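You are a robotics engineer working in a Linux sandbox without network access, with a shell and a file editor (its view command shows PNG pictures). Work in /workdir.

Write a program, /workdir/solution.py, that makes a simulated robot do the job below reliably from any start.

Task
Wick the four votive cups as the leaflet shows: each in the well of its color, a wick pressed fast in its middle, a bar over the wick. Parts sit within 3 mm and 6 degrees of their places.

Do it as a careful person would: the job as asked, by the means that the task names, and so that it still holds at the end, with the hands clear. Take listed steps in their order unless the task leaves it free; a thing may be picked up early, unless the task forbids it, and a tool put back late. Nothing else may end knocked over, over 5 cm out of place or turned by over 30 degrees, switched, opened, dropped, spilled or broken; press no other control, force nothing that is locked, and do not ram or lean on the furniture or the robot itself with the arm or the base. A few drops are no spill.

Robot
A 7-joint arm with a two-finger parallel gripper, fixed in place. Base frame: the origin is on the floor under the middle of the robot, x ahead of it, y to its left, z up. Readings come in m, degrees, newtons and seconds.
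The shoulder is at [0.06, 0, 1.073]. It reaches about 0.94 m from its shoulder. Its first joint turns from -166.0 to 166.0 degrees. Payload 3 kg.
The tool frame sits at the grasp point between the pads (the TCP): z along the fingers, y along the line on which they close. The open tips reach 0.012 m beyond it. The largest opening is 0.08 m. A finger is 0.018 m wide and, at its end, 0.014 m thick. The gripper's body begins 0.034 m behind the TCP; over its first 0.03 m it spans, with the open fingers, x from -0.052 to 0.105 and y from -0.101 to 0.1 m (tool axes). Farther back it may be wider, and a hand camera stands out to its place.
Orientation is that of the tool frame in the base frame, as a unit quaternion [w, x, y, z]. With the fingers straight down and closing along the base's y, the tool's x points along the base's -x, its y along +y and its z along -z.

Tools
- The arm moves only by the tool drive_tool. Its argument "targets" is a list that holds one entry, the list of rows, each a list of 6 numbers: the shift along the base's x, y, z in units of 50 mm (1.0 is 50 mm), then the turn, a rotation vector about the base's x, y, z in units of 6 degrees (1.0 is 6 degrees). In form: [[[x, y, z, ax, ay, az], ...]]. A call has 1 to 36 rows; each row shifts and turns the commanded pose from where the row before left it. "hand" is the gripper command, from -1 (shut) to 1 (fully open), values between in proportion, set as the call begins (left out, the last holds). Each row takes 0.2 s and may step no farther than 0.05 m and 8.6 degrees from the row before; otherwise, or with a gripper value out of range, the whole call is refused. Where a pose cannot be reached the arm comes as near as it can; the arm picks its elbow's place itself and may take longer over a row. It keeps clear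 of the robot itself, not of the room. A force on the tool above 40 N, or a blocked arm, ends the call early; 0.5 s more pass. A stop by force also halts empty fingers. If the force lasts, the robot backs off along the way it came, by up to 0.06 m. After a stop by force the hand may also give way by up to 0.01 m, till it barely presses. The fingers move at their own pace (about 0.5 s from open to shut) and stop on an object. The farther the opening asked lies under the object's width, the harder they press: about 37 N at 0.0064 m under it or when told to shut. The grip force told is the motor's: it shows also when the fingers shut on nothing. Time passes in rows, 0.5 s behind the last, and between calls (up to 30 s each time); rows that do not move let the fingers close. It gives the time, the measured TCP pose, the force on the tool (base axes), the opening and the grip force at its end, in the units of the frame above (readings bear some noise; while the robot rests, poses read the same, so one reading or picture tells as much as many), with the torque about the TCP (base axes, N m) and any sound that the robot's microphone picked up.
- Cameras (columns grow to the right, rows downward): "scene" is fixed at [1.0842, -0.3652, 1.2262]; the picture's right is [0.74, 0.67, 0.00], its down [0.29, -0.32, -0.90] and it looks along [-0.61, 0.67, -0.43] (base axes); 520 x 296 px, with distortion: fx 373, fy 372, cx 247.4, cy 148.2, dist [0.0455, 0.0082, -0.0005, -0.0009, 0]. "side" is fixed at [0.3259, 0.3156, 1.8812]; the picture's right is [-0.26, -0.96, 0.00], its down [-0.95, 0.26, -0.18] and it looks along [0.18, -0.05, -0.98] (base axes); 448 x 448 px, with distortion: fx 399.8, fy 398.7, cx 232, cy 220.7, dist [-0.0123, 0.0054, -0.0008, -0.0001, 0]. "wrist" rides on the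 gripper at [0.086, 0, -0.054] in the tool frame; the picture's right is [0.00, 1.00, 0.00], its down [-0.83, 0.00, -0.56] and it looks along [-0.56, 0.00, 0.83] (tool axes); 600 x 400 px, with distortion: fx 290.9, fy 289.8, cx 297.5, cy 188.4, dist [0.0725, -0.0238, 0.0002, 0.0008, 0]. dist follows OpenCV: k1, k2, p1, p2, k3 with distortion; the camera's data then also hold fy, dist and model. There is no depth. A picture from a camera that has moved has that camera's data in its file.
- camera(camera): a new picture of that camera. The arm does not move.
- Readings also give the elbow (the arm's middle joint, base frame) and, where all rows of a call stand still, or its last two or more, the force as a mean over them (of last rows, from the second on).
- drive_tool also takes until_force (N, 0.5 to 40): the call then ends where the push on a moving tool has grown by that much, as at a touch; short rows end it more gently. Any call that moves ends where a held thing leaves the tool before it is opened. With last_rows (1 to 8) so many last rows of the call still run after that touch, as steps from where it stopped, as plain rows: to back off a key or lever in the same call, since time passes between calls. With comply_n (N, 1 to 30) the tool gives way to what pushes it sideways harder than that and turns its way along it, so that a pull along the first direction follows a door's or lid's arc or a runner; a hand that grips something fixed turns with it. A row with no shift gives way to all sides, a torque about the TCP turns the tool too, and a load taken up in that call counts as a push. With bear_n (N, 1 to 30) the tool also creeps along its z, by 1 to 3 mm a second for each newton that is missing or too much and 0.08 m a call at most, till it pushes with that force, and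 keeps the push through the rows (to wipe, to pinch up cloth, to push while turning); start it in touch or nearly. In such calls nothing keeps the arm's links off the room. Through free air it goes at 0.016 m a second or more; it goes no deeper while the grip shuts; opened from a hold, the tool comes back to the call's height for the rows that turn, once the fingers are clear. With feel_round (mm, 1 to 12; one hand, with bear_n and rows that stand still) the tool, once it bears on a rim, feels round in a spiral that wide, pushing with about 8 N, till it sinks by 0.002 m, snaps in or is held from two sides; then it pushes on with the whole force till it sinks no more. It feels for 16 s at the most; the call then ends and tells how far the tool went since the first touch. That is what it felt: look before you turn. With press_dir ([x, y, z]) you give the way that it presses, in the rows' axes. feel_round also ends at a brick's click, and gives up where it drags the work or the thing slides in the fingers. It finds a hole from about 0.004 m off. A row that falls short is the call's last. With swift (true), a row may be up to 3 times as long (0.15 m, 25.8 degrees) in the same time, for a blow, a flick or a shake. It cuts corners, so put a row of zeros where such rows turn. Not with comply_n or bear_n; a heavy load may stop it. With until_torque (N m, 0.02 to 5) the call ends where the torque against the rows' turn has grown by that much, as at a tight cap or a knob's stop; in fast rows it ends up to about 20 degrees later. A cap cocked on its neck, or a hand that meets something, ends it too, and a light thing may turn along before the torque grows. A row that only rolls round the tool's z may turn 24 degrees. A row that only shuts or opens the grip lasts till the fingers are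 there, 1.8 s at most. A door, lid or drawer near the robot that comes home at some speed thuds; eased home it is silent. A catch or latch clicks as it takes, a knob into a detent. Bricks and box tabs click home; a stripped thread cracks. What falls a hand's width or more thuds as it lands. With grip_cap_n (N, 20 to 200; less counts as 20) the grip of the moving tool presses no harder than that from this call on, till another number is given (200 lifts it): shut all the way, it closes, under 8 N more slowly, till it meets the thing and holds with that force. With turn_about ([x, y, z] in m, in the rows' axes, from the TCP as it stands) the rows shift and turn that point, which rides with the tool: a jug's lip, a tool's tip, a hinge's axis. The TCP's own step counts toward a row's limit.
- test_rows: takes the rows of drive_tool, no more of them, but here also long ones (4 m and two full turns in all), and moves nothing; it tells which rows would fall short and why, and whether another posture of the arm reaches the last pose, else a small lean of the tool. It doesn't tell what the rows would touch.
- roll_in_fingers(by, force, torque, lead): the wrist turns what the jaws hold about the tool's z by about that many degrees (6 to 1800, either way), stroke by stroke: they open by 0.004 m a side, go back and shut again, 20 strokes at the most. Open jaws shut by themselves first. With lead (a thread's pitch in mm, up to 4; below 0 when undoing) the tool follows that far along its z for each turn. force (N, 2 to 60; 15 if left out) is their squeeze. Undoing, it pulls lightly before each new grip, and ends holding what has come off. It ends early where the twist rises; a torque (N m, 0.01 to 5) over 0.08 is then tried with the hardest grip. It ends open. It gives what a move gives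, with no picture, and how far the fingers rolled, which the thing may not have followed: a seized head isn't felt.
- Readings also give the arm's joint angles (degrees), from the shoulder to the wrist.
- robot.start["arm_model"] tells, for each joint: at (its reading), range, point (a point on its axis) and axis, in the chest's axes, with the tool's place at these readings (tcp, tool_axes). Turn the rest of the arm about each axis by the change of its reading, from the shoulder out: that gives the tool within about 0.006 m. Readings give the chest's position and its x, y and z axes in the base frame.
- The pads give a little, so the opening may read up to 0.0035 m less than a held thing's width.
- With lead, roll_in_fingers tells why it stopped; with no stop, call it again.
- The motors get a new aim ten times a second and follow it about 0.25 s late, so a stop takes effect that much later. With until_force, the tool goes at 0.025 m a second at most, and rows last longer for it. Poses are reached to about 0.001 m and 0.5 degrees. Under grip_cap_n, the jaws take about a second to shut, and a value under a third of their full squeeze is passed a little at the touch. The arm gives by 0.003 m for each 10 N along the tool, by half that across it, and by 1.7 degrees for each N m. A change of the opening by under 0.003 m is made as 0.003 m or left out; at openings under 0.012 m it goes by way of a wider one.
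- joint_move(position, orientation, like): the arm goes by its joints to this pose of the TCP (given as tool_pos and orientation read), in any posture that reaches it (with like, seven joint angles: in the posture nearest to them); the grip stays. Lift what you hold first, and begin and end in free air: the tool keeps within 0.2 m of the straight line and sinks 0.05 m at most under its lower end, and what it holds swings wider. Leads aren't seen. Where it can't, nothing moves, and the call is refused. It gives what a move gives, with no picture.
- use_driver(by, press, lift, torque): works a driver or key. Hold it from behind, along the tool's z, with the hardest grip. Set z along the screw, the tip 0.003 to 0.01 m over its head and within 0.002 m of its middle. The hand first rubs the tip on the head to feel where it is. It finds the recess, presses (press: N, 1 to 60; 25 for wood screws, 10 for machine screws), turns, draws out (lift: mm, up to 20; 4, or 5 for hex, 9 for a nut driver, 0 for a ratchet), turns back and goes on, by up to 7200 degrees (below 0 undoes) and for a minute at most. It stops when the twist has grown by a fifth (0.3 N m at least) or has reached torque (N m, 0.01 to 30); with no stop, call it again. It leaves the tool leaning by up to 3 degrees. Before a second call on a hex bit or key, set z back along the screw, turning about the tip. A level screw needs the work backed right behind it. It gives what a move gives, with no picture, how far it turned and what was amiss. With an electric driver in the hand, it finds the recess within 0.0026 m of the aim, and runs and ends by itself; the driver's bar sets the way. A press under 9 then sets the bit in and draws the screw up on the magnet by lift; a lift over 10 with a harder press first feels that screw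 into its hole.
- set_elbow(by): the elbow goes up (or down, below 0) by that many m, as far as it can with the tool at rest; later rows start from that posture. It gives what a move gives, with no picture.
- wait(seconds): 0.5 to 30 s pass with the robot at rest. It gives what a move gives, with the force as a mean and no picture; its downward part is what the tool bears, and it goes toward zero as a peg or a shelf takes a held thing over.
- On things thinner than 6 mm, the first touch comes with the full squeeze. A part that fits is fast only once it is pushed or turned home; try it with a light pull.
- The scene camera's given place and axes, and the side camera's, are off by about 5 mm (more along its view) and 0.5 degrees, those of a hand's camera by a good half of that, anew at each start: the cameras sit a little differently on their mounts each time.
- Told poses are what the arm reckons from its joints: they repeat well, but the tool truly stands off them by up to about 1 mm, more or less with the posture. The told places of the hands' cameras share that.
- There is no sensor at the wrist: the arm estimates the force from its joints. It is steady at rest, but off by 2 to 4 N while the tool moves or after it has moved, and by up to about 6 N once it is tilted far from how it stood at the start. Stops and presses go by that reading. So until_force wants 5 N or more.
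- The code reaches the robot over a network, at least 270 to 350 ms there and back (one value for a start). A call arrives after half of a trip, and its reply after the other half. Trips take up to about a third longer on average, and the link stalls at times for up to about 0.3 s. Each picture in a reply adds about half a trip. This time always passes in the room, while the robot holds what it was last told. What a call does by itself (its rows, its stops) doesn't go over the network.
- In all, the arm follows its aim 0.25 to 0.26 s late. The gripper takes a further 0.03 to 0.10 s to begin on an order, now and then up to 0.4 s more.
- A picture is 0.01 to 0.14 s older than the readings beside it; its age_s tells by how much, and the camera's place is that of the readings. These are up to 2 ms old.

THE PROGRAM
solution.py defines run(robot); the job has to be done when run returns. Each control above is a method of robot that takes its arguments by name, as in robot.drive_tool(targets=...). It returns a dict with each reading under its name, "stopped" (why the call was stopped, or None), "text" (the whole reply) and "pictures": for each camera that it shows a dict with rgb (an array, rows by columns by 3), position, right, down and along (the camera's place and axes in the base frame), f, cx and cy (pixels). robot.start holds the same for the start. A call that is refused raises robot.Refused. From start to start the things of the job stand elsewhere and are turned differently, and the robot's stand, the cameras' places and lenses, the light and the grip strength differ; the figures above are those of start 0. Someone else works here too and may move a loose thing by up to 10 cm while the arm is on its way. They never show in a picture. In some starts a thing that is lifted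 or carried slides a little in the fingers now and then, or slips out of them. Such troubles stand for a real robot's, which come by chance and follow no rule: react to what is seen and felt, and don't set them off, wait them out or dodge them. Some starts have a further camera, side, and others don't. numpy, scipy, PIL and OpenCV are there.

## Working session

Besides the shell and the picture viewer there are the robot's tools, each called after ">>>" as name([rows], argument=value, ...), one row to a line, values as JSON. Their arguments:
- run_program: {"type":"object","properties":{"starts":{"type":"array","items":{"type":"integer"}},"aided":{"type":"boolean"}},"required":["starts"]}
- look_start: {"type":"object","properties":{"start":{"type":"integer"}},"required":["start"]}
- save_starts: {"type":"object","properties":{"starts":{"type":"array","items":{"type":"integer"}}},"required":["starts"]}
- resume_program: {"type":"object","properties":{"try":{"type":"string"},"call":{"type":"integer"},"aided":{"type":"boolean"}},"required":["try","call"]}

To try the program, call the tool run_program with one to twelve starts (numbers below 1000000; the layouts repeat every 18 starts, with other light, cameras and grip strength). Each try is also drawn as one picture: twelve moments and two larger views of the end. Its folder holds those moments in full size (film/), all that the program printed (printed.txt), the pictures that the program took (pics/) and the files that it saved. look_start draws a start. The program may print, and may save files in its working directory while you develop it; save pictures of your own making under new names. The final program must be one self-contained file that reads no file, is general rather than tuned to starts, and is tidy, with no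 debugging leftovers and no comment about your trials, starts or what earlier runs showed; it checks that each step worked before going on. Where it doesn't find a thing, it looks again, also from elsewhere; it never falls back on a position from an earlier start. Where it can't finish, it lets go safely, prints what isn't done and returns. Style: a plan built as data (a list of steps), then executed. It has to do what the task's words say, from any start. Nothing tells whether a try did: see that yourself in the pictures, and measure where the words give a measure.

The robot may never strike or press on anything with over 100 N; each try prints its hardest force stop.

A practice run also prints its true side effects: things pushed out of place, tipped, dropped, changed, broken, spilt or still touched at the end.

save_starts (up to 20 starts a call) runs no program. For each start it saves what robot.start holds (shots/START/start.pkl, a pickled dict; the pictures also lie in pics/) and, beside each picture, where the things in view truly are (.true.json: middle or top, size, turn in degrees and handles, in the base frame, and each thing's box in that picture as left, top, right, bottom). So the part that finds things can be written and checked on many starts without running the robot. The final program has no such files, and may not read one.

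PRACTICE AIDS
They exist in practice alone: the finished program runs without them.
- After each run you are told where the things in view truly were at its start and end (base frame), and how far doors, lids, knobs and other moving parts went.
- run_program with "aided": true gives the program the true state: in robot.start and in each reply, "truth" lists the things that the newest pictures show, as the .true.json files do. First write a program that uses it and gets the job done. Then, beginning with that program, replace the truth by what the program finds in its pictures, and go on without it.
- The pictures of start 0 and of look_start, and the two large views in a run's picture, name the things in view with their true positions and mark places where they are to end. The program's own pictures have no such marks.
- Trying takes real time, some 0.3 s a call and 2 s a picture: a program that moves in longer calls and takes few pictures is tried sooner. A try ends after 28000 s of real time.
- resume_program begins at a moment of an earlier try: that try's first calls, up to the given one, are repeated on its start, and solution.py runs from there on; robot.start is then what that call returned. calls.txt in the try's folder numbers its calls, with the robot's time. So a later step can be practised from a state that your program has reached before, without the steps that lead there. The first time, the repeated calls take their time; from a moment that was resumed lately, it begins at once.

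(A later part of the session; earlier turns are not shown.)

```bash
cd /workdir; wc -l src/*.py dev/drop.py dev/judge.py; cat dev/build.sh; cat src/a_vision.py
```

```text
  628 src/a_vision.py
 1007 src/b_job.py
   83 src/z_debug.py
   28 dev/drop.py
   27 dev/judge.py
 1773 total
#!/bin/sh
cd /workdir; cat src/a_vision.py src/b_job.py > sol.py
if [ "$1" = final ]; then cp sol.py solution.py; else cat sol.py src/z_debug.py $2 > solution.py; fi
python3 -c "import ast;ast.parse(open('/workdir/solution.py').read())"
"""Wick four votive cups: seat each cup in the well of its colour, press a wick fast in it, lay a bar over the wick.

All things are found in the wrist camera's pictures, by matching their outlines. Lengths are in m, angles in degrees.
A pose is [x, y, z, yaw, lean about x, lean about y] of a cup's rim, a wick's foot, a bar's top, the plate's top or the
leaflet's foot. A shape is a pair of arrays: points on an outline and the outline's direction at each of them.
"""
import contextlib
import copy
import functools
import itertools
from dataclasses import dataclass

import cv2
import numpy as np
from scipy.optimize import least_squares
from scipy.spatial import Delaunay
from scipy.spatial.transform import Rotation

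# ---------------------------------------------------------------------------------------------------------- dimensions

COLOURS = ("white", "green", "blue", "red")
TABLE = 0.74
PLATE_LENGTH, PLATE_WIDTH, PLATE_TOP = 0.35, 0.11, TABLE + 0.02
SLOTS = (-0.129, -0.043, 0.043, 0.129)
WELL_ASIDE, WELL_RADIUS, WELL_FLOOR = 0.012, 0.0288, PLATE_TOP - 0.008
LABEL_ASIDE, LABEL_LENGTH, LABEL_WIDTH = -0.0371, 0.0659, 0.0185
CUP_RADIUS, CUP_BORE, CUP_BASE, CUP_HEIGHT, CUP_FLOOR, CUP_FLANK = 0.028, 0.025, 0.026, 0.052, 0.006, 0.0485
WICK_HEIGHT, WICK_WIDTH, TAB_RADIUS = 0.075, 0.0024, 0.01
BAR_LENGTH, BAR_WIDTH, BAR_HEIGHT, BAR_BODY, HOLE_RADIUS = 0.074, 0.016, 0.014, 0.009, 0.002
PLUG_ROOT, PLUG_END, FUNNEL_RADIUS = 0.046, 0.043, 0.005
LEAFLET_WIDTH, LEAFLET_RISE = 0.42, np.array([0, 0.135, 0.265])
SEATED_RIM = WELL_FLOOR + CUP_HEIGHT
ON_TABLE = {"cup": TABLE + CUP_HEIGHT, "wick": TABLE, "bar": TABLE + BAR_HEIGHT}
IN_PLACE = {"cup": SEATED_RIM, "wick": WELL_FLOOR + CUP_FLOOR, "bar": SEATED_RIM + BAR_BODY}
MIDDLE = {"cup": -CUP_HEIGHT / 2, "wick": WICK_HEIGHT / 2, "bar": -BAR_HEIGHT / 2}
RESTING_LEANS = {"cup": (0, 90), "wick": (0, 97), "bar": (0, 90, 180)}
LEANS = {"cup": (0, 20, 35, 50, 70, 90), "wick": (0, 25, 38, 65, 75, 86, 97, 110), "bar": (0, 90, 180)}

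SHOULDER = np.array([0.06, 0, 1.073])
CAMERA_PLACE = np.array([0.0862, 0, -0.0536])
CAMERA_AXES = np.array([[0, 1, 0], [-0.827, 0, -0.5622], [-0.5622, 0, 0.827]]).T
UP = np.array([0, 0, 1.0])


# ------------------------------------------------------------------------------------------------------------ geometry

def unit(angle):
    return np.array([np.cos(np.radians(angle)), np.sin(np.radians(angle)), 0])


def bearing(vector):
    return float(np.degrees(np.arctan2(vector[1], vector[0])))


def apart(a, b):
    """Level distance between two places."""
    return float(np.hypot(a[0] - b[0], a[1] - b[1]))


def level(vector):
    return np.array([vector[0], vector[1], 0])


def wrap(angle, middle=0.0, period=360):
    return middle + (angle - middle + period / 2) % period - period / 2


def turn(vector):
    return Rotation.from_rotvec(vector, degrees=True).as_matrix()


def pose_at(place, z, yaw=0.0):
    return np.array([place[0], place[1], z, yaw, 0, 0])


def axes_of(pose):
    return Rotation.from_euler("ZYX", [pose[3], pose[5], pose[4]], degrees=True).as_matrix()


def carry(points, pose):
    return np.asarray(points) @ axes_of(pose).T + pose[:3]


def grid(xs, ys, zs):
    return np.stack(np.meshgrid(xs, ys, zs), -1).reshape(-1, 3)


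def arc(radius, count, centre=(0, 0, 0), middle=0, half=180):
    angles = np.radians(middle + half * ((2 * np.arange(count) + 1) / count - 1))
    cos, sin = np.cos(angles), np.sin(angles)
    return np.stack([radius * np.c_[cos, sin, 0 * cos] + centre, np.c_[-sin, cos, 0 * cos]])


def line(start, end, count):
    start, span = np.array(start, float), np.subtract(end, start)
    share = (np.arange(count)[:, None] + 0.5) / count
    return np.stack([start + share * span, span / np.linalg.norm(span) + 0 * share])


def join(*shapes):
    return np.concatenate(shapes, 1)


def polygon(corners, step):
    return join(*[line(a, b, round(np.linalg.norm(b - a) / step)) for a, b in zip(corners, np.roll(corners, -1, 0))])


def rectangle(length, width, step, centre=(0, 0, 0)):
    corners = np.array([(-1, -1, 0), (1, -1, 0), (1, 1, 0), (-1, 1, 0)])
    return polygon(corners * [length / 2, width / 2, 0] + centre, step)


def posed(shape, pose):
    return np.stack([carry(shape[0], pose), shape[1] @ axes_of(pose).T])


def shifted(shape, offsets):
    """The shape once for each offset."""
    return np.stack(np.broadcast_arrays(shape[0] + offsets[..., None, :], shape[1]))


PLATE_EDGES = join(rectangle(PLATE_LENGTH, PLATE_WIDTH, 0.005),
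                   *[arc(WELL_RADIUS, 48, (u, WELL_ASIDE, 0)) for u in SLOTS],
                   *[rectangle(LABEL_LENGTH, LABEL_WIDTH, 0.004, (u, LABEL_ASIDE, 0)) for u in SLOTS])
RIM_EDGES = join(arc(CUP_RADIUS - 0.00015, 72), arc(CUP_BORE, 72))
TAB_EDGE = arc(TAB_RADIUS - 0.0002, 32, (0, 0, 0.001))
ROD = line([0, 0, 0.016], [0, 0, WICK_HEIGHT - 0.002], 32)
ROD_END = line([0, 0, WICK_HEIGHT - 0.016], [0, 0, WICK_HEIGHT - 0.002], 12)
BAR_TOP = rectangle(BAR_LENGTH, BAR_WIDTH, 0.002)
BAR_PROFILE = np.array([(BAR_LENGTH / 2, BAR_WIDTH / 2, 0), (BAR_LENGTH / 2, BAR_WIDTH / 2, -BAR_BODY),
                        (PLUG_ROOT / 2, BAR_WIDTH / 2, -BAR_BODY), (PLUG_END / 2, BAR_WIDTH / 2, -BAR_HEIGHT)])
BAR_FACES = [join(BAR_TOP, arc(HOLE_RADIUS, 16)),
             polygon(np.r_[BAR_PROFILE, BAR_PROFILE[::-1] * [-1, 1, 1]], 0.002),
             join(rectangle(PLUG_END, BAR_WIDTH, 0.002, -BAR_HEIGHT * UP), arc(FUNNEL_RADIUS, 32, -BAR_HEIGHT * UP),
                  shifted(BAR_TOP[:, np.abs(BAR_TOP[0, :, 0]) > PLUG_ROOT / 2 + 0.003], -BAR_BODY * UP))]
LEAFLET_EDGES = join(line([-LEAFLET_WIDTH / 2, 0, 0], [LEAFLET_WIDTH / 2, 0, 0], 42),
                     *[line([x, 0, 0], [x, 0, 0] + LEAFLET_RISE / 2, 15) for x in (-LEAFLET_WIDTH / 2, LEAFLET_WIDTH / 2)])

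SURFACES = {
    "cup": np.concatenate([arc(CUP_RADIUS, 24, (0, 0, z))[0] for z in np.linspace(-CUP_HEIGHT, 0, 4)]),
    "wick": np.r_[grid(0, 0, np.linspace(0, WICK_HEIGHT, 11)), TAB_EDGE[0, ::4]],
    "bar": np.r_[grid(np.linspace(-0.5, 0.5, 13) * BAR_LENGTH, [-BAR_WIDTH / 2, BAR_WIDTH / 2], [-BAR_BODY, 0]),
                 grid([-PLUG_END / 2, PLUG_END / 2], [-BAR_WIDTH / 2, BAR_WIDTH / 2], -BAR_HEIGHT)],
    "plate": grid(np.linspace(-0.5, 0.5, 36) * PLATE_LENGTH, np.linspace(-0.5, 0.5, 7) * PLATE_WIDTH, 0),
    "leaflet": np.concatenate([grid(np.linspace(-0.5, 0.5, 29) * LEAFLET_WIDTH, 0, 0) + share * LEAFLET_RISE
                               for share in np.linspace(0, 1, 21)]),
}


def resting(kind, place, floor, yaw, lean, pitch=0.0):
    """The pose of a part that touches a level floor, with its middle over the place."""
    pose = np.array([0, 0, 0, yaw, lean, pitch], float)
    pose[:3] = level(place - carry(MIDDLE[kind] * UP, pose)) + (floor - carry(SURFACES[kind], pose)[:, 2].min()) * UP
    return pose


# ------------------------------------------------------------------------------------------------------------ pictures

def sample(image, pixels, border=cv2.BORDER_REPLICATE):
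    """The image's values at an array of pixel places."""
    rows = np.ascontiguousarray(pixels, np.float32).reshape(-1, pixels.shape[-2], 2)
    values = cv2.remap(image, rows, None, cv2.INTER_LINEAR, borderMode=border)
    return values.reshape(pixels.shape[:-1] + image.shape[2:])


def slopes(image):
    return cv2.Sobel(image, -1, 1, 0, scale=1 / 8), cv2.Sobel(image, -1, 0, 1, scale=1 / 8)


class View:
    """A wrist picture with its camera; mount is the camera's shift and turn from where it is told to sit."""

    def __init__(self, picture, mount, opening):
        left, _, right = np.linalg.svd(np.array([picture[key] for key in ("right", "down", "along")]).T)
        self.told_axes, self.told_place = left @ right, np.array(picture["position"], float)
        self.tool_axes = self.told_axes @ CAMERA_AXES.T
        self.tool = self.told_place - self.tool_axes @ CAMERA_PLACE
        self.focal = np.array([picture["f"], picture["fy"]])
        self.centre = np.array([picture["cx"], picture["cy"]])
        self.lens = np.array(picture["dist"], float)
        self.remount(mount)

        self.tone = cv2.GaussianBlur(np.asarray(picture["rgb"], np.float32) + 20, (0, 0), 0.7)
        self.log = np.log(self.tone)
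        self.grain = 2.5 * float(np.sqrt(np.median(np.square(slopes(self.log)).sum((0, 3)))))
        self.wood = np.median(self.log[::4, ::4] - self.log[::4, ::4, 1:2], (0, 1))
        self.clear = np.ones(self.log.shape[:2], np.float32)
        pad = grid([-0.011, 0.011], [-0.001, 0.016], [-0.008, 0.0115])
        shank = np.r_[grid([-0.011, 0.011], [0.007, 0.016], -0.006), grid([-0.014, 0.016], [0.008, 0.04], -0.05)]
        fingers = [(part + [0, opening / 2, 0]) * [1, side, 1] for part in (pad, shank) for side in (-1, 1)]
        self.clear = self.without(*[self.tool + part @ self.tool_axes.T for part in fingers]).clear

    def remount(self, mount):
        self.place = self.told_place + self.told_axes @ mount[:3]
        self.axes = self.told_axes @ turn(mount[3:])

    def unmasked(self):
        view = copy.copy(self)
        view.clear = np.ones_like(self.clear)
        return view

    def without(self, *bodies):
        """The same view with whatever these convex bodies cover left out."""
        view = copy.copy(self)
        view.clear = self.clear.copy()
        for body in bodies:
            body = body[(body - self.place) @ self.axes[:, 2] > 0.01]
            if len(body) > 2:
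                hull = cv2.convexHull(self.project(body).round().astype(np.int32))
                cv2.fillConvexPoly(view.clear, hull, 0)
                cv2.polylines(view.clear, [hull], True, 0, 5)
        return view

    def project(self, points):
        local = (points - self.place) @ self.axes
        depth = np.maximum(local[..., 2], 1e-3)
        x, y = np.clip(local[..., 0] / depth, -1.5, 1.5), np.clip(local[..., 1] / depth, -1.2, 1.2)
        k1, k2, p1, p2, k3 = self.lens
        r = x * x + y * y
        gain = 1 + r * (k1 + r * (k2 + r * k3))
        bent = [x * gain + 2 * p1 * x * y + p2 * (r + 2 * x * x), y * gain + p1 * (r + 2 * y * y) + 2 * p2 * x * y]
        return np.stack(bent, -1) * self.focal + self.centre

    def pixel(self, points):
        """The size of a pixel at these points."""
        return np.linalg.norm(points - self.place, axis=-1) / self.focal[0]

    def usable(self, pixels):
        return sample(self.clear, pixels, cv2.BORDER_CONSTANT) > 0.99

    def shows(self, points):
        return self.usable(self.project(np.atleast_2d(points)))

    def colours(self, points):
        return sample(self.log, self.project(np.atleast_2d(points)))

    def across(self, shape):
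        """The shape's pixels, and the unit steps across it there."""
        pixels = self.project(shape[0])
        ahead = self.project(shape[0] + 1e-4 * shape[1]) - pixels
        return pixels, ahead[..., ::-1] * [1, -1] / (np.linalg.norm(ahead, axis=-1, keepdims=True) + 1e-12)

    def edge_score(self, shape):
        """How much of the shape lies along edges of the picture, up to 1."""
        pixels, normal = self.across(shape)
        over, along = (np.square(sample(self.log, pixels + step) - sample(self.log, pixels - step)).sum(-1) / 2
                       for step in (0.7 * normal, 0.7 * normal[..., ::-1] * [1, -1]))
        return np.mean((over - along) / (over + along + self.grain ** 2) * self.usable(pixels), -1)

    def rod_score(self, shape):
        """How much of the shape lies along a thin stripe, up to 1."""
        pixels, normal = self.across(shape)
        step = (WICK_WIDTH / 2 / self.pixel(shape[0]) + 1.5)[..., None] * normal
        middle, left, right = (sample(self.log, pixels + side * step) for side in (0, -1, 1))
        power = np.maximum((left - middle) * (right - middle), 0).sum(-1)
        return np.mean(power / (power + self.grain ** 2) * self.usable(pixels), -1)

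    def seek(self, shape, reach, width):
        """For each point the step across the shape to the nearest clear edge (or stripe that wide), and its weight."""
        pixels, normal = self.across(shape)
        steps = np.arange(-reach - 0.5, reach + 0.6, 0.5)
        ways = pixels[:, None] + steps[:, None] * normal[:, None]

        def contrast(aside):
            near, far = (sample(self.tone, ways + ((aside + more) * normal)[:, None]) for more in (-0.6, 0.6))
            return np.linalg.norm(far - near, axis=-1)

        half = np.maximum(width / 2 / self.pixel(shape[0]), 0.9)[:, None]
        strength = np.sqrt(contrast(half) * contrast(-half)) if width else contrast(0)
        peak = (strength[:, 1:-1] >= strength[:, :-2]) & (strength[:, 1:-1] >= strength[:, 2:])
        best = np.argmax(peak * strength[:, 1:-1] * np.exp(-(steps[1:-1] / reach) ** 2), 1)
        each = np.arange(len(best))
        before, top, after = (strength[each, best + i] for i in range(3))
        found, usable = peak[each, best], self.usable(pixels)
        shift = steps[best + 1] + found * 0.25 * (before - after) / np.minimum(before - 2 * top + after, -1e-9)
        noise = 0.7 * self.grain * sample(self.tone, pixels).mean(-1)
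        return pixels, normal, shift, found * usable * top ** 2 / (top ** 2 + noise ** 2), usable


class Overhead:
    """A view redrawn as from straight above, true to scale for things at the height z."""

    def __init__(self, view, z):
        height = view.place[2] - z
        self.pitch = height / view.focal[0]
        spread = np.array(view.clear.shape[::-1]) / 2 / view.focal
        rays = grid([-spread[0], 0, spread[0]], [-spread[1], 0, spread[1]], 1) @ view.axes.T
        corners = view.place + height * np.clip(rays / np.maximum(-rays[:, 2:], 0.1), -1.5, 1.5)
        self.origin = np.array([*corners.min(0)[:2], z])
        xs, ys = (np.arange(self.origin[i], corners[:, i].max(), self.pitch) for i in (0, 1))
        pixels = view.project(np.stack(np.broadcast_arrays(xs, ys[:, None], z), -1))
        self.log, self.clear, self.grain = sample(view.log, pixels), view.usable(pixels), view.grain

    def place(self, column, row):
        return self.origin + self.pitch * np.array([column, row, 0])

    def index(self, place):
        return tuple(np.round((place - self.origin)[1::-1] / self.pitch).astype(int))

    def blur(self, image, size):
        return cv2.GaussianBlur(image, (0, 0), size / self.pitch)

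    def match(self, shape):
        """The edge score of a level shape, for every place."""
        gx, gy = slopes(self.log)
        weight = self.clear / ((gx * gx + gy * gy).sum(-1) + self.grain ** 2)
        columns, rows = np.round(shape[0, :, :2] / self.pitch).astype(int).T
        half = max(np.abs(columns).max(), np.abs(rows).max())
< truncated lines 320-359 >
        found = [view.seek(shape, reach, width) for view, shape, width in model(guess + change * spread)]
        pixels, normal, shift, weight, usable = (np.concatenate(parts) for parts in zip(*found))
        rates = np.zeros((len(pixels), len(guess)))
        for i in np.nonzero(spread)[0]:
            moved = [view.project(shape[0]) for view, shape, _ in model(guess + (change + identity[i] / 1e3) * spread)]
            rates[:, i] = ((np.concatenate(moved) - pixels) * normal).sum(-1) * 1e3
        step = np.zeros(len(guess))
        for _ in range(6):
            trust = weight / (1 + ((shift - rates @ step) / (0.3 * reach)) ** 2) ** 2
            step = np.linalg.solve(rates.T @ (rates * trust[:, None]) + identity, rates.T @ (trust * shift) - change)
        change += step
    fitting = np.sum(weight * (np.abs(shift - rates @ step) < 0.8))
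    return guess + change * spread, float(fitting / max(usable.sum(), 0.3 * len(usable)))


# ------------------------------------------------------------------------------------------------------ finding things

@dataclass(eq=False)
class Part:
    kind: str
    pose: np.ndarray
    score: float = 1.0
    colour: str = None
    seen_from: float = np.inf
    misses: int = 0
    doubtful: bool = False

    def surface(self):
        return carry(SURFACES[self.kind], self.pose)

    @property
    def middle(self):
        return carry(MIDDLE.get(self.kind, 0) * UP, self.pose)

    @property
    def floor(self):
        return float(self.surface()[:, 2].min())

    @property
    def lean(self):
        return min(LEANS[self.kind], key=lambda lean: abs(lean - self.pose[4]))

    @property
    def pitched(self):
        return self.kind == "bar" and abs(self.pose[5]) > 7

    @property
    def standing(self):
        return not self.lean and not self.pitched and self.floor < TABLE + 0.005


def colour_name(log):
    red, green, blue = log
    if red - green > 0.45 and green - blue < 0.45:
        return "red"
    if green - red > 0.05 and green - blue > 0.2:
        return "green"
    if blue - red > 0.12:
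        return "blue"
    if abs(red - green) < 0.25 and green - blue < 0.38:
        return "white"
    return None


def find_cups(view):
    overhead = Overhead(view, ON_TABLE["cup"])
    found = overhead.peaks(overhead.match(join(arc(CUP_RADIUS, 150), arc(CUP_BORE - 0.0003, 150))), 0.72, 0.02, 12)
    cups = [Part("cup", pose_at(place, place[2]), score,
                 colour_name(np.median(view.colours(arc(CUP_BORE - 0.003, 40, place)[0]), 0))) for place, score in found]
    return [cup for cup in cups if cup.colour]


def find_wicks(view):
    """Wicks show as grey discs on the yellower wood, each with a rod rising from its middle."""
    overhead = Overhead(view, TABLE + 0.001)
    blueness = overhead.log[..., 2] - overhead.log[..., 0]
    nudges = 0.8 * overhead.pitch * grid(range(-2, 3), range(-2, 3), 0)
    wicks = []
    for place, _ in overhead.peaks(overhead.blur(blueness, 0.005) - overhead.blur(blueness, 0.014), 0.015, 0.012, 120):
        inner, outer = (view.colours(arc(radius, 24, place)[0]) for radius in (0.006, 0.015))
        steps = (inner - outer) @ [-1, 0, 1]
        step = np.median(steps)
        tab, ground = (np.median(ring - ring[:, 1:2], 0) for ring in (inner, outer))
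        glare = np.median(outer[:, 1]) > np.log(255)
        on_wood = step > 0.09 and np.abs(ground - view.wood).max() < 0.12
        if not (glare or on_wood) or step > 0.4 or np.abs(tab - [0.04, 0, -0.06]).max() > 0.12:
            continue
        spots = level(place) + TABLE * UP + nudges
        disc, rod = view.edge_score(shifted(TAB_EDGE, spots)), view.rod_score(shifted(ROD, spots))
        best = np.argmax(disc + rod)
        even = np.mean(np.abs(steps - step) < 0.35 * step)
        score = max(0.4 * disc[best] + 0.4 * even + 0.2 * rod[best], glare * (0.4 * disc[best] + 0.6 * rod[best]))
        if score > 0.6:
            wicks.append(Part("wick", pose_at(spots[best], TABLE), float(score)))
    return wicks


def find_bars(view):
    """Bars show as oblongs round a dark dot."""
    overhead = Overhead(view, ON_TABLE["bar"])
    red = overhead.log[..., 0]
    dots = (overhead.blur(red, 0.004) - overhead.blur(red, 0.001)) * (overhead.blur(red - overhead.log[..., 2], 0.005) > 0.08)
    yaws = np.arange(0, 180, 2.0)
    outlines = np.stack([posed(BAR_TOP[:, ::2], pose_at([0, 0], 0, yaw)) for yaw in yaws], 1)
    bars = []
    for place, _ in overhead.peaks(dots, 0.04, 0.006, 400):
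        if np.percentile(view.colours(arc(0.0055, 12, place)[0])[:, 0], 20) - view.colours(place)[0, 0] > 0.06:
            scores = view.edge_score(shifted(outlines, place))
            if scores.max() > 0.68:
                bars.append(Part("bar", pose_at(place, place[2], yaws[scores.argmax()]), float(scores.max())))
    return bars


def find_plate(view):
    """The plate's likeliest pose, from pairs of coloured labels, and its score."""
    overhead = Overhead(view, PLATE_TOP)
    red, green, blue = np.moveaxis(overhead.log, -1, 0)
    labels = []
    for vivid in (red - green > 0.35, np.minimum(green - red, green - blue) > 0.02, blue - red > 0.03):
        mask = cv2.morphologyEx((vivid & overhead.clear).astype(np.uint8), cv2.MORPH_CLOSE, np.ones((5, 5), np.uint8))
        for outline in cv2.findContours(mask, cv2.RETR_EXTERNAL, cv2.CHAIN_APPROX_SIMPLE)[0]:
            middle, size, _ = cv2.minAreaRect(outline)
            if np.all(np.abs(np.sort(size) * overhead.pitch - [LABEL_WIDTH, LABEL_LENGTH]) < [0.008, 0.012]):
                labels.append(overhead.place(*middle))
    poses = []
    for first in labels:
        for second in labels:
            gaps, yaw = apart(first, second) / (SLOTS[1] - SLOTS[0]), bearing(second - first)
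            if round(gaps) in (1, 2, 3) and abs(gaps - round(gaps)) < 0.08:
                poses += [pose_at(first - u * unit(yaw) - LABEL_ASIDE * unit(yaw + 90), PLATE_TOP, yaw)
                          for u in SLOTS[:-round(gaps)]]
    scored = [(pose, float(view.edge_score(posed(PLATE_EDGES, pose)))) for pose in poses]
    return max(scored, key=lambda found: found[1], default=(None, 0.0))


def read_labels(views, plate):
    """Which colour belongs to which slot of the plate."""
    slots = {}
    for u in SLOTS:
        patch = carry(grid(u + np.linspace(-0.03, 0.03, 21), LABEL_ASIDE + np.array([-0.007, 0.007]), 0), plate)
        names = [colour_name(np.median(view.colours(patch), 0)) for view in views if view.shows(patch).all()]
        slots[max(COLOURS, key=lambda name: names.count(name) * (1 if name == "white" else 3))] = u
    return slots


def find_leaflet(views, plate):
    """The leaflet's pose, from the long line behind the plate where the wood gives way to paper, and its score."""
    along, back = np.arange(-0.55, 0.55, 0.01), np.arange(0.04, 0.5, 0.004)
    blueness = [view.log[..., 2] - view.log[..., 0] for view in views]
    best = (None, 0.0)
    for yaw in bearing(plate - np.r_[SHOULDER, 0, 0, 0]) - 90 + np.arange(-45, 46, 1.5):
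        behind = unit(yaw + 90)
        points = level(plate) + TABLE * UP + along[:, None] * unit(yaw) + back[:, None, None] * behind
        paler = seen = 0
        for view, blue in zip(views, blueness):
            near, far = view.project(points - 0.006 * behind), view.project(points + 0.006 * behind)
            usable = view.usable(near) & view.usable(far)
            paler = paler + usable * np.clip((sample(blue, far) - sample(blue, near)) / 0.08, -1, 1)
            seen = seen + usable
        local = np.abs((points - plate[:3]) @ axes_of(plate))
        off_plate = (local[..., 0] > PLATE_LENGTH / 2 + 0.015) | (local[..., 1] > PLATE_WIDTH / 2 + 0.015)
        scores = (off_plate * paler / np.maximum(seen, 1)).astype(np.float32)
        scores = cv2.GaussianBlur(cv2.blur(scores, (41, 1), borderType=cv2.BORDER_CONSTANT), (3, 3), 0)
        if scores.max() > best[1]:
            best = pose_at(points.reshape(-1, 3)[scores.argmax()], TABLE, yaw), float(scores.max())
    return best


# ---------------------------------------------------------------------------------------------------- measuring things

def outline(kind, view, pose):
    """What a thing at this pose shows to the view, as terms for fit."""
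    if kind == "wick":
        return [(view, posed(TAB_EDGE, pose), 0), (view, posed(ROD, pose), WICK_WIDTH)]
    if kind == "bar":
        return [(view, posed(BAR_FACES[round(pose[4] / 90)], pose), 0)]
    if kind in ("rim", "plate"):
        return [(view, posed(RIM_EDGES if kind == "rim" else PLATE_EDGES, pose), 0)]
    eye = (view.place - pose[:3]) @ axes_of(pose)
    front, half = bearing(eye), np.degrees(np.arccos(min(CUP_RADIUS / np.hypot(eye[0], eye[1]), 0.99)))
    foot = arc(CUP_RADIUS, 32, -CUP_FLANK * UP, front, 0.8 * half)
    if kind == "held cup":
        sides = [arc(CUP_RADIUS - 0.0003, 12, middle=front + side * 82, half=22) for side in (-1, 1)]
        return [(view.unmasked(), posed(join(foot, arc(CUP_BORE, 48, middle=front, half=105), *sides), pose), 0)]
    flanks = [CUP_RADIUS * unit(front + side * half) for side in (-1, 1)]
    if pose[4] < 45:
        return [(view, posed(join(foot, RIM_EDGES, *[line(x - 0.046 * UP, x - 0.012 * UP, 12) for x in flanks]), pose), 0)]
    base = -CUP_HEIGHT * UP
    near_end = RIM_EDGES[:, ::3] if eye[2] > MIDDLE["cup"] else arc(CUP_BASE, 48, base)
    return [(view, posed(join(near_end, arc(CUP_RADIUS, 24, middle=front, half=half), arc(CUP_BASE, 24, base, front, half),
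                              *[line(x - 0.046 * UP, x, 24) for x in flanks]), pose), 0)]


def measure(kind, views, guesses, spread, search=(0.004, 0.004, 0), reaches=CLOSE_REACHES):
    """A thing's exact pose near one of the guesses, and how well it fits; search spans the tool's level x, y and up."""
    def model(pose):
        return [term for view in views for term in outline(kind, view, pose)]

    views, found = np.atleast_1d(views), []
    heading = bearing(views[0].tool_axes[:, 1]) - 90
    for guess in np.atleast_2d(guesses):
        step = 1.5 * views[0].pixel(guess[:3])
        offsets = grid(*[step * np.arange(-(span // step), span // step + 1) for span in search]) @ turn([0, 0, heading]).T
        scores = -np.linalg.norm(offsets, axis=1) * 5
        for view, shape, width in model(guess):
            scores += (view.rod_score if width else view.edge_score)(shifted(shape[:, ::2], offsets))
        found.append((scores.max(), guess + np.r_[offsets[scores.argmax()], 0, 0, 0]))
    likeliest = sorted(found, key=lambda pair: -pair[0])[:3]
    return max((fit(model, guess, spread, reaches) for _, guess in likeliest), key=lambda pair: pair[1])


def calibrate(views, plate):
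    """The camera's mount and the plate's pose that make all views of the plate agree, and how well they do."""
    def model(values):
        for view in views:
            view.remount(values[:6])
        return [(view, posed(PLATE_EDGES, values[6:]), 0) for view in views]

    def misses(change):
        pixels = [view.project(shape[0]) for view, shape, _ in model(guess + change * spread)]
        return np.r_[np.concatenate([(now - mark)[view.usable(mark)][::8].ravel()
                                     for view, now, mark in zip(views, pixels, marks)]), change]

    guess = np.r_[np.zeros(6), plate]
    spread = np.array([0.004] * 3 + [0.4] * 3 + [0.005, 0.005, 0, 1, 0, 0])
    alone = [measure("plate", view, plate, [0.005, 0.005, 0.005, 1, 0.5, 0.5], (0.022, 0.022, 0), (6, 4, 3, 2, 2))[0]
             for view, _, _ in model(guess)]
    marks = [view.project(carry(PLATE_EDGES[0], pose)) for view, pose in zip(views, alone)]
    rough = guess + least_squares(misses, np.zeros(12), loss="cauchy").x * spread
    values, quality = fit(model, rough, spread, (4, 3, 2, 1.5, 1.5, 1.5))
    return values[:6], values[6:], quality


def has_risen(rim, before, after):
    """Whether the cup with this rim is higher in the later view, by what its pixels match best."""
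    radii = np.linspace(CUP_BORE - 0.001, CUP_RADIUS + 0.001, 6)
    points = np.concatenate([arc(radius, 90, rim[:3])[0] for radius in radii])
    points = points[before.shows(points) & after.shows(points)]
    shifts = grid(*[np.linspace(-0.002, 0.002, 9)] * 2, np.linspace(-0.001, 0.005, 13))
    misfit = np.abs(after.colours(points + shifts[:, None]) - before.colours(points)).mean((1, 2))
    return bool(misfit[shifts[:, 2] < 0.0007].min() > 1.15 * misfit[shifts[:, 2] > 0.0013].min())


# ----------------------------------------------------------------------------------------------- things that have fallen

STRIPS = {"cup": (0.045, 2 * CUP_RADIUS), "wick": (WICK_HEIGHT - 0.005, WICK_WIDTH), "bar": (BAR_LENGTH, BAR_HEIGHT)}
STRIP_TWISTS = {"cup": range(0, 360, 15), "wick": (-2, 2, 178, 182), "bar": (-2, 2, 178, 182)}
TINTS = {"wick": (0, 0, 1), "bar": (2, 0, -1), "white": (-1, 0, 1.3), "green": (-1, 1, 0), "blue": (-1, 0, 1),
         "red": (1, -1, 0)}
FALLEN = [0.003, 0.003, 0.0005, 4, 0.3, 0]


def find_strips(view, kind, colour):
    """Where such parts may be lying, any way up: they show as strips of their own tint."""
    overhead = Overhead(view, TABLE + {"cup": CUP_RADIUS, "wick": 0.005, "bar": 0.012}[kind])
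    scores, yaws = overhead.strips(TINTS[colour or kind], *STRIPS[kind])
    parts = []
    for place, clearness in overhead.peaks(scores, 0.25, 0.02, 20):
        shade = np.median(view.colours(arc(STRIPS[kind][1] / 4, 24, place)[0]), 0)
        if colour_name(shade) in ([colour] if colour else ["white", None]):
            yaw = yaws[overhead.index(place)] + 90 * (kind == "wick")
            parts.append(Part(kind, resting(kind, place, TABLE, yaw, RESTING_LEANS[kind][1]), clearness, colour))
    return parts


def recognise(kind, views, sightings, floors):
    """How a part rests near one of these sightings, flat on one of the floors or propped up, and how well that fits."""
    pitches, found = (0, -17, 17) if kind == "bar" else (0,), []
    for lean in LEANS[kind]:
        twists = STRIP_TWISTS[kind] if lean or kind == "bar" else (0,)
        guesses = [resting(kind, seen.middle, floor, seen.pose[3] + twist, lean, pitch)
                   for seen, floor, twist, pitch in itertools.product(sightings, floors, twists, pitches)]
        pose, quality = measure(kind, views, guesses, [0.003, 0.003, 0.005, 4, 4, 5 * (kind == "bar")], (0.009, 0.009, 0))
        found.append(Part(kind, pose, quality + (0.12 if lean == 180 else 0)))  # an underside has faint edges
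    best = max(found, key=lambda part: part.score)
    for lean, floor in itertools.product(RESTING_LEANS[kind], floors):
        flat = resting(kind, best.middle, floor, best.pose[3], lean)
        if np.abs(carry(SURFACES[kind], flat) - best.surface()).max() < 0.004:
            return measure(kind, views, flat, FALLEN if lean else np.multiply(FALLEN, [1, 1, 1, 1, 0, 0]))[0], best.score
    return best.pose, best.score
```

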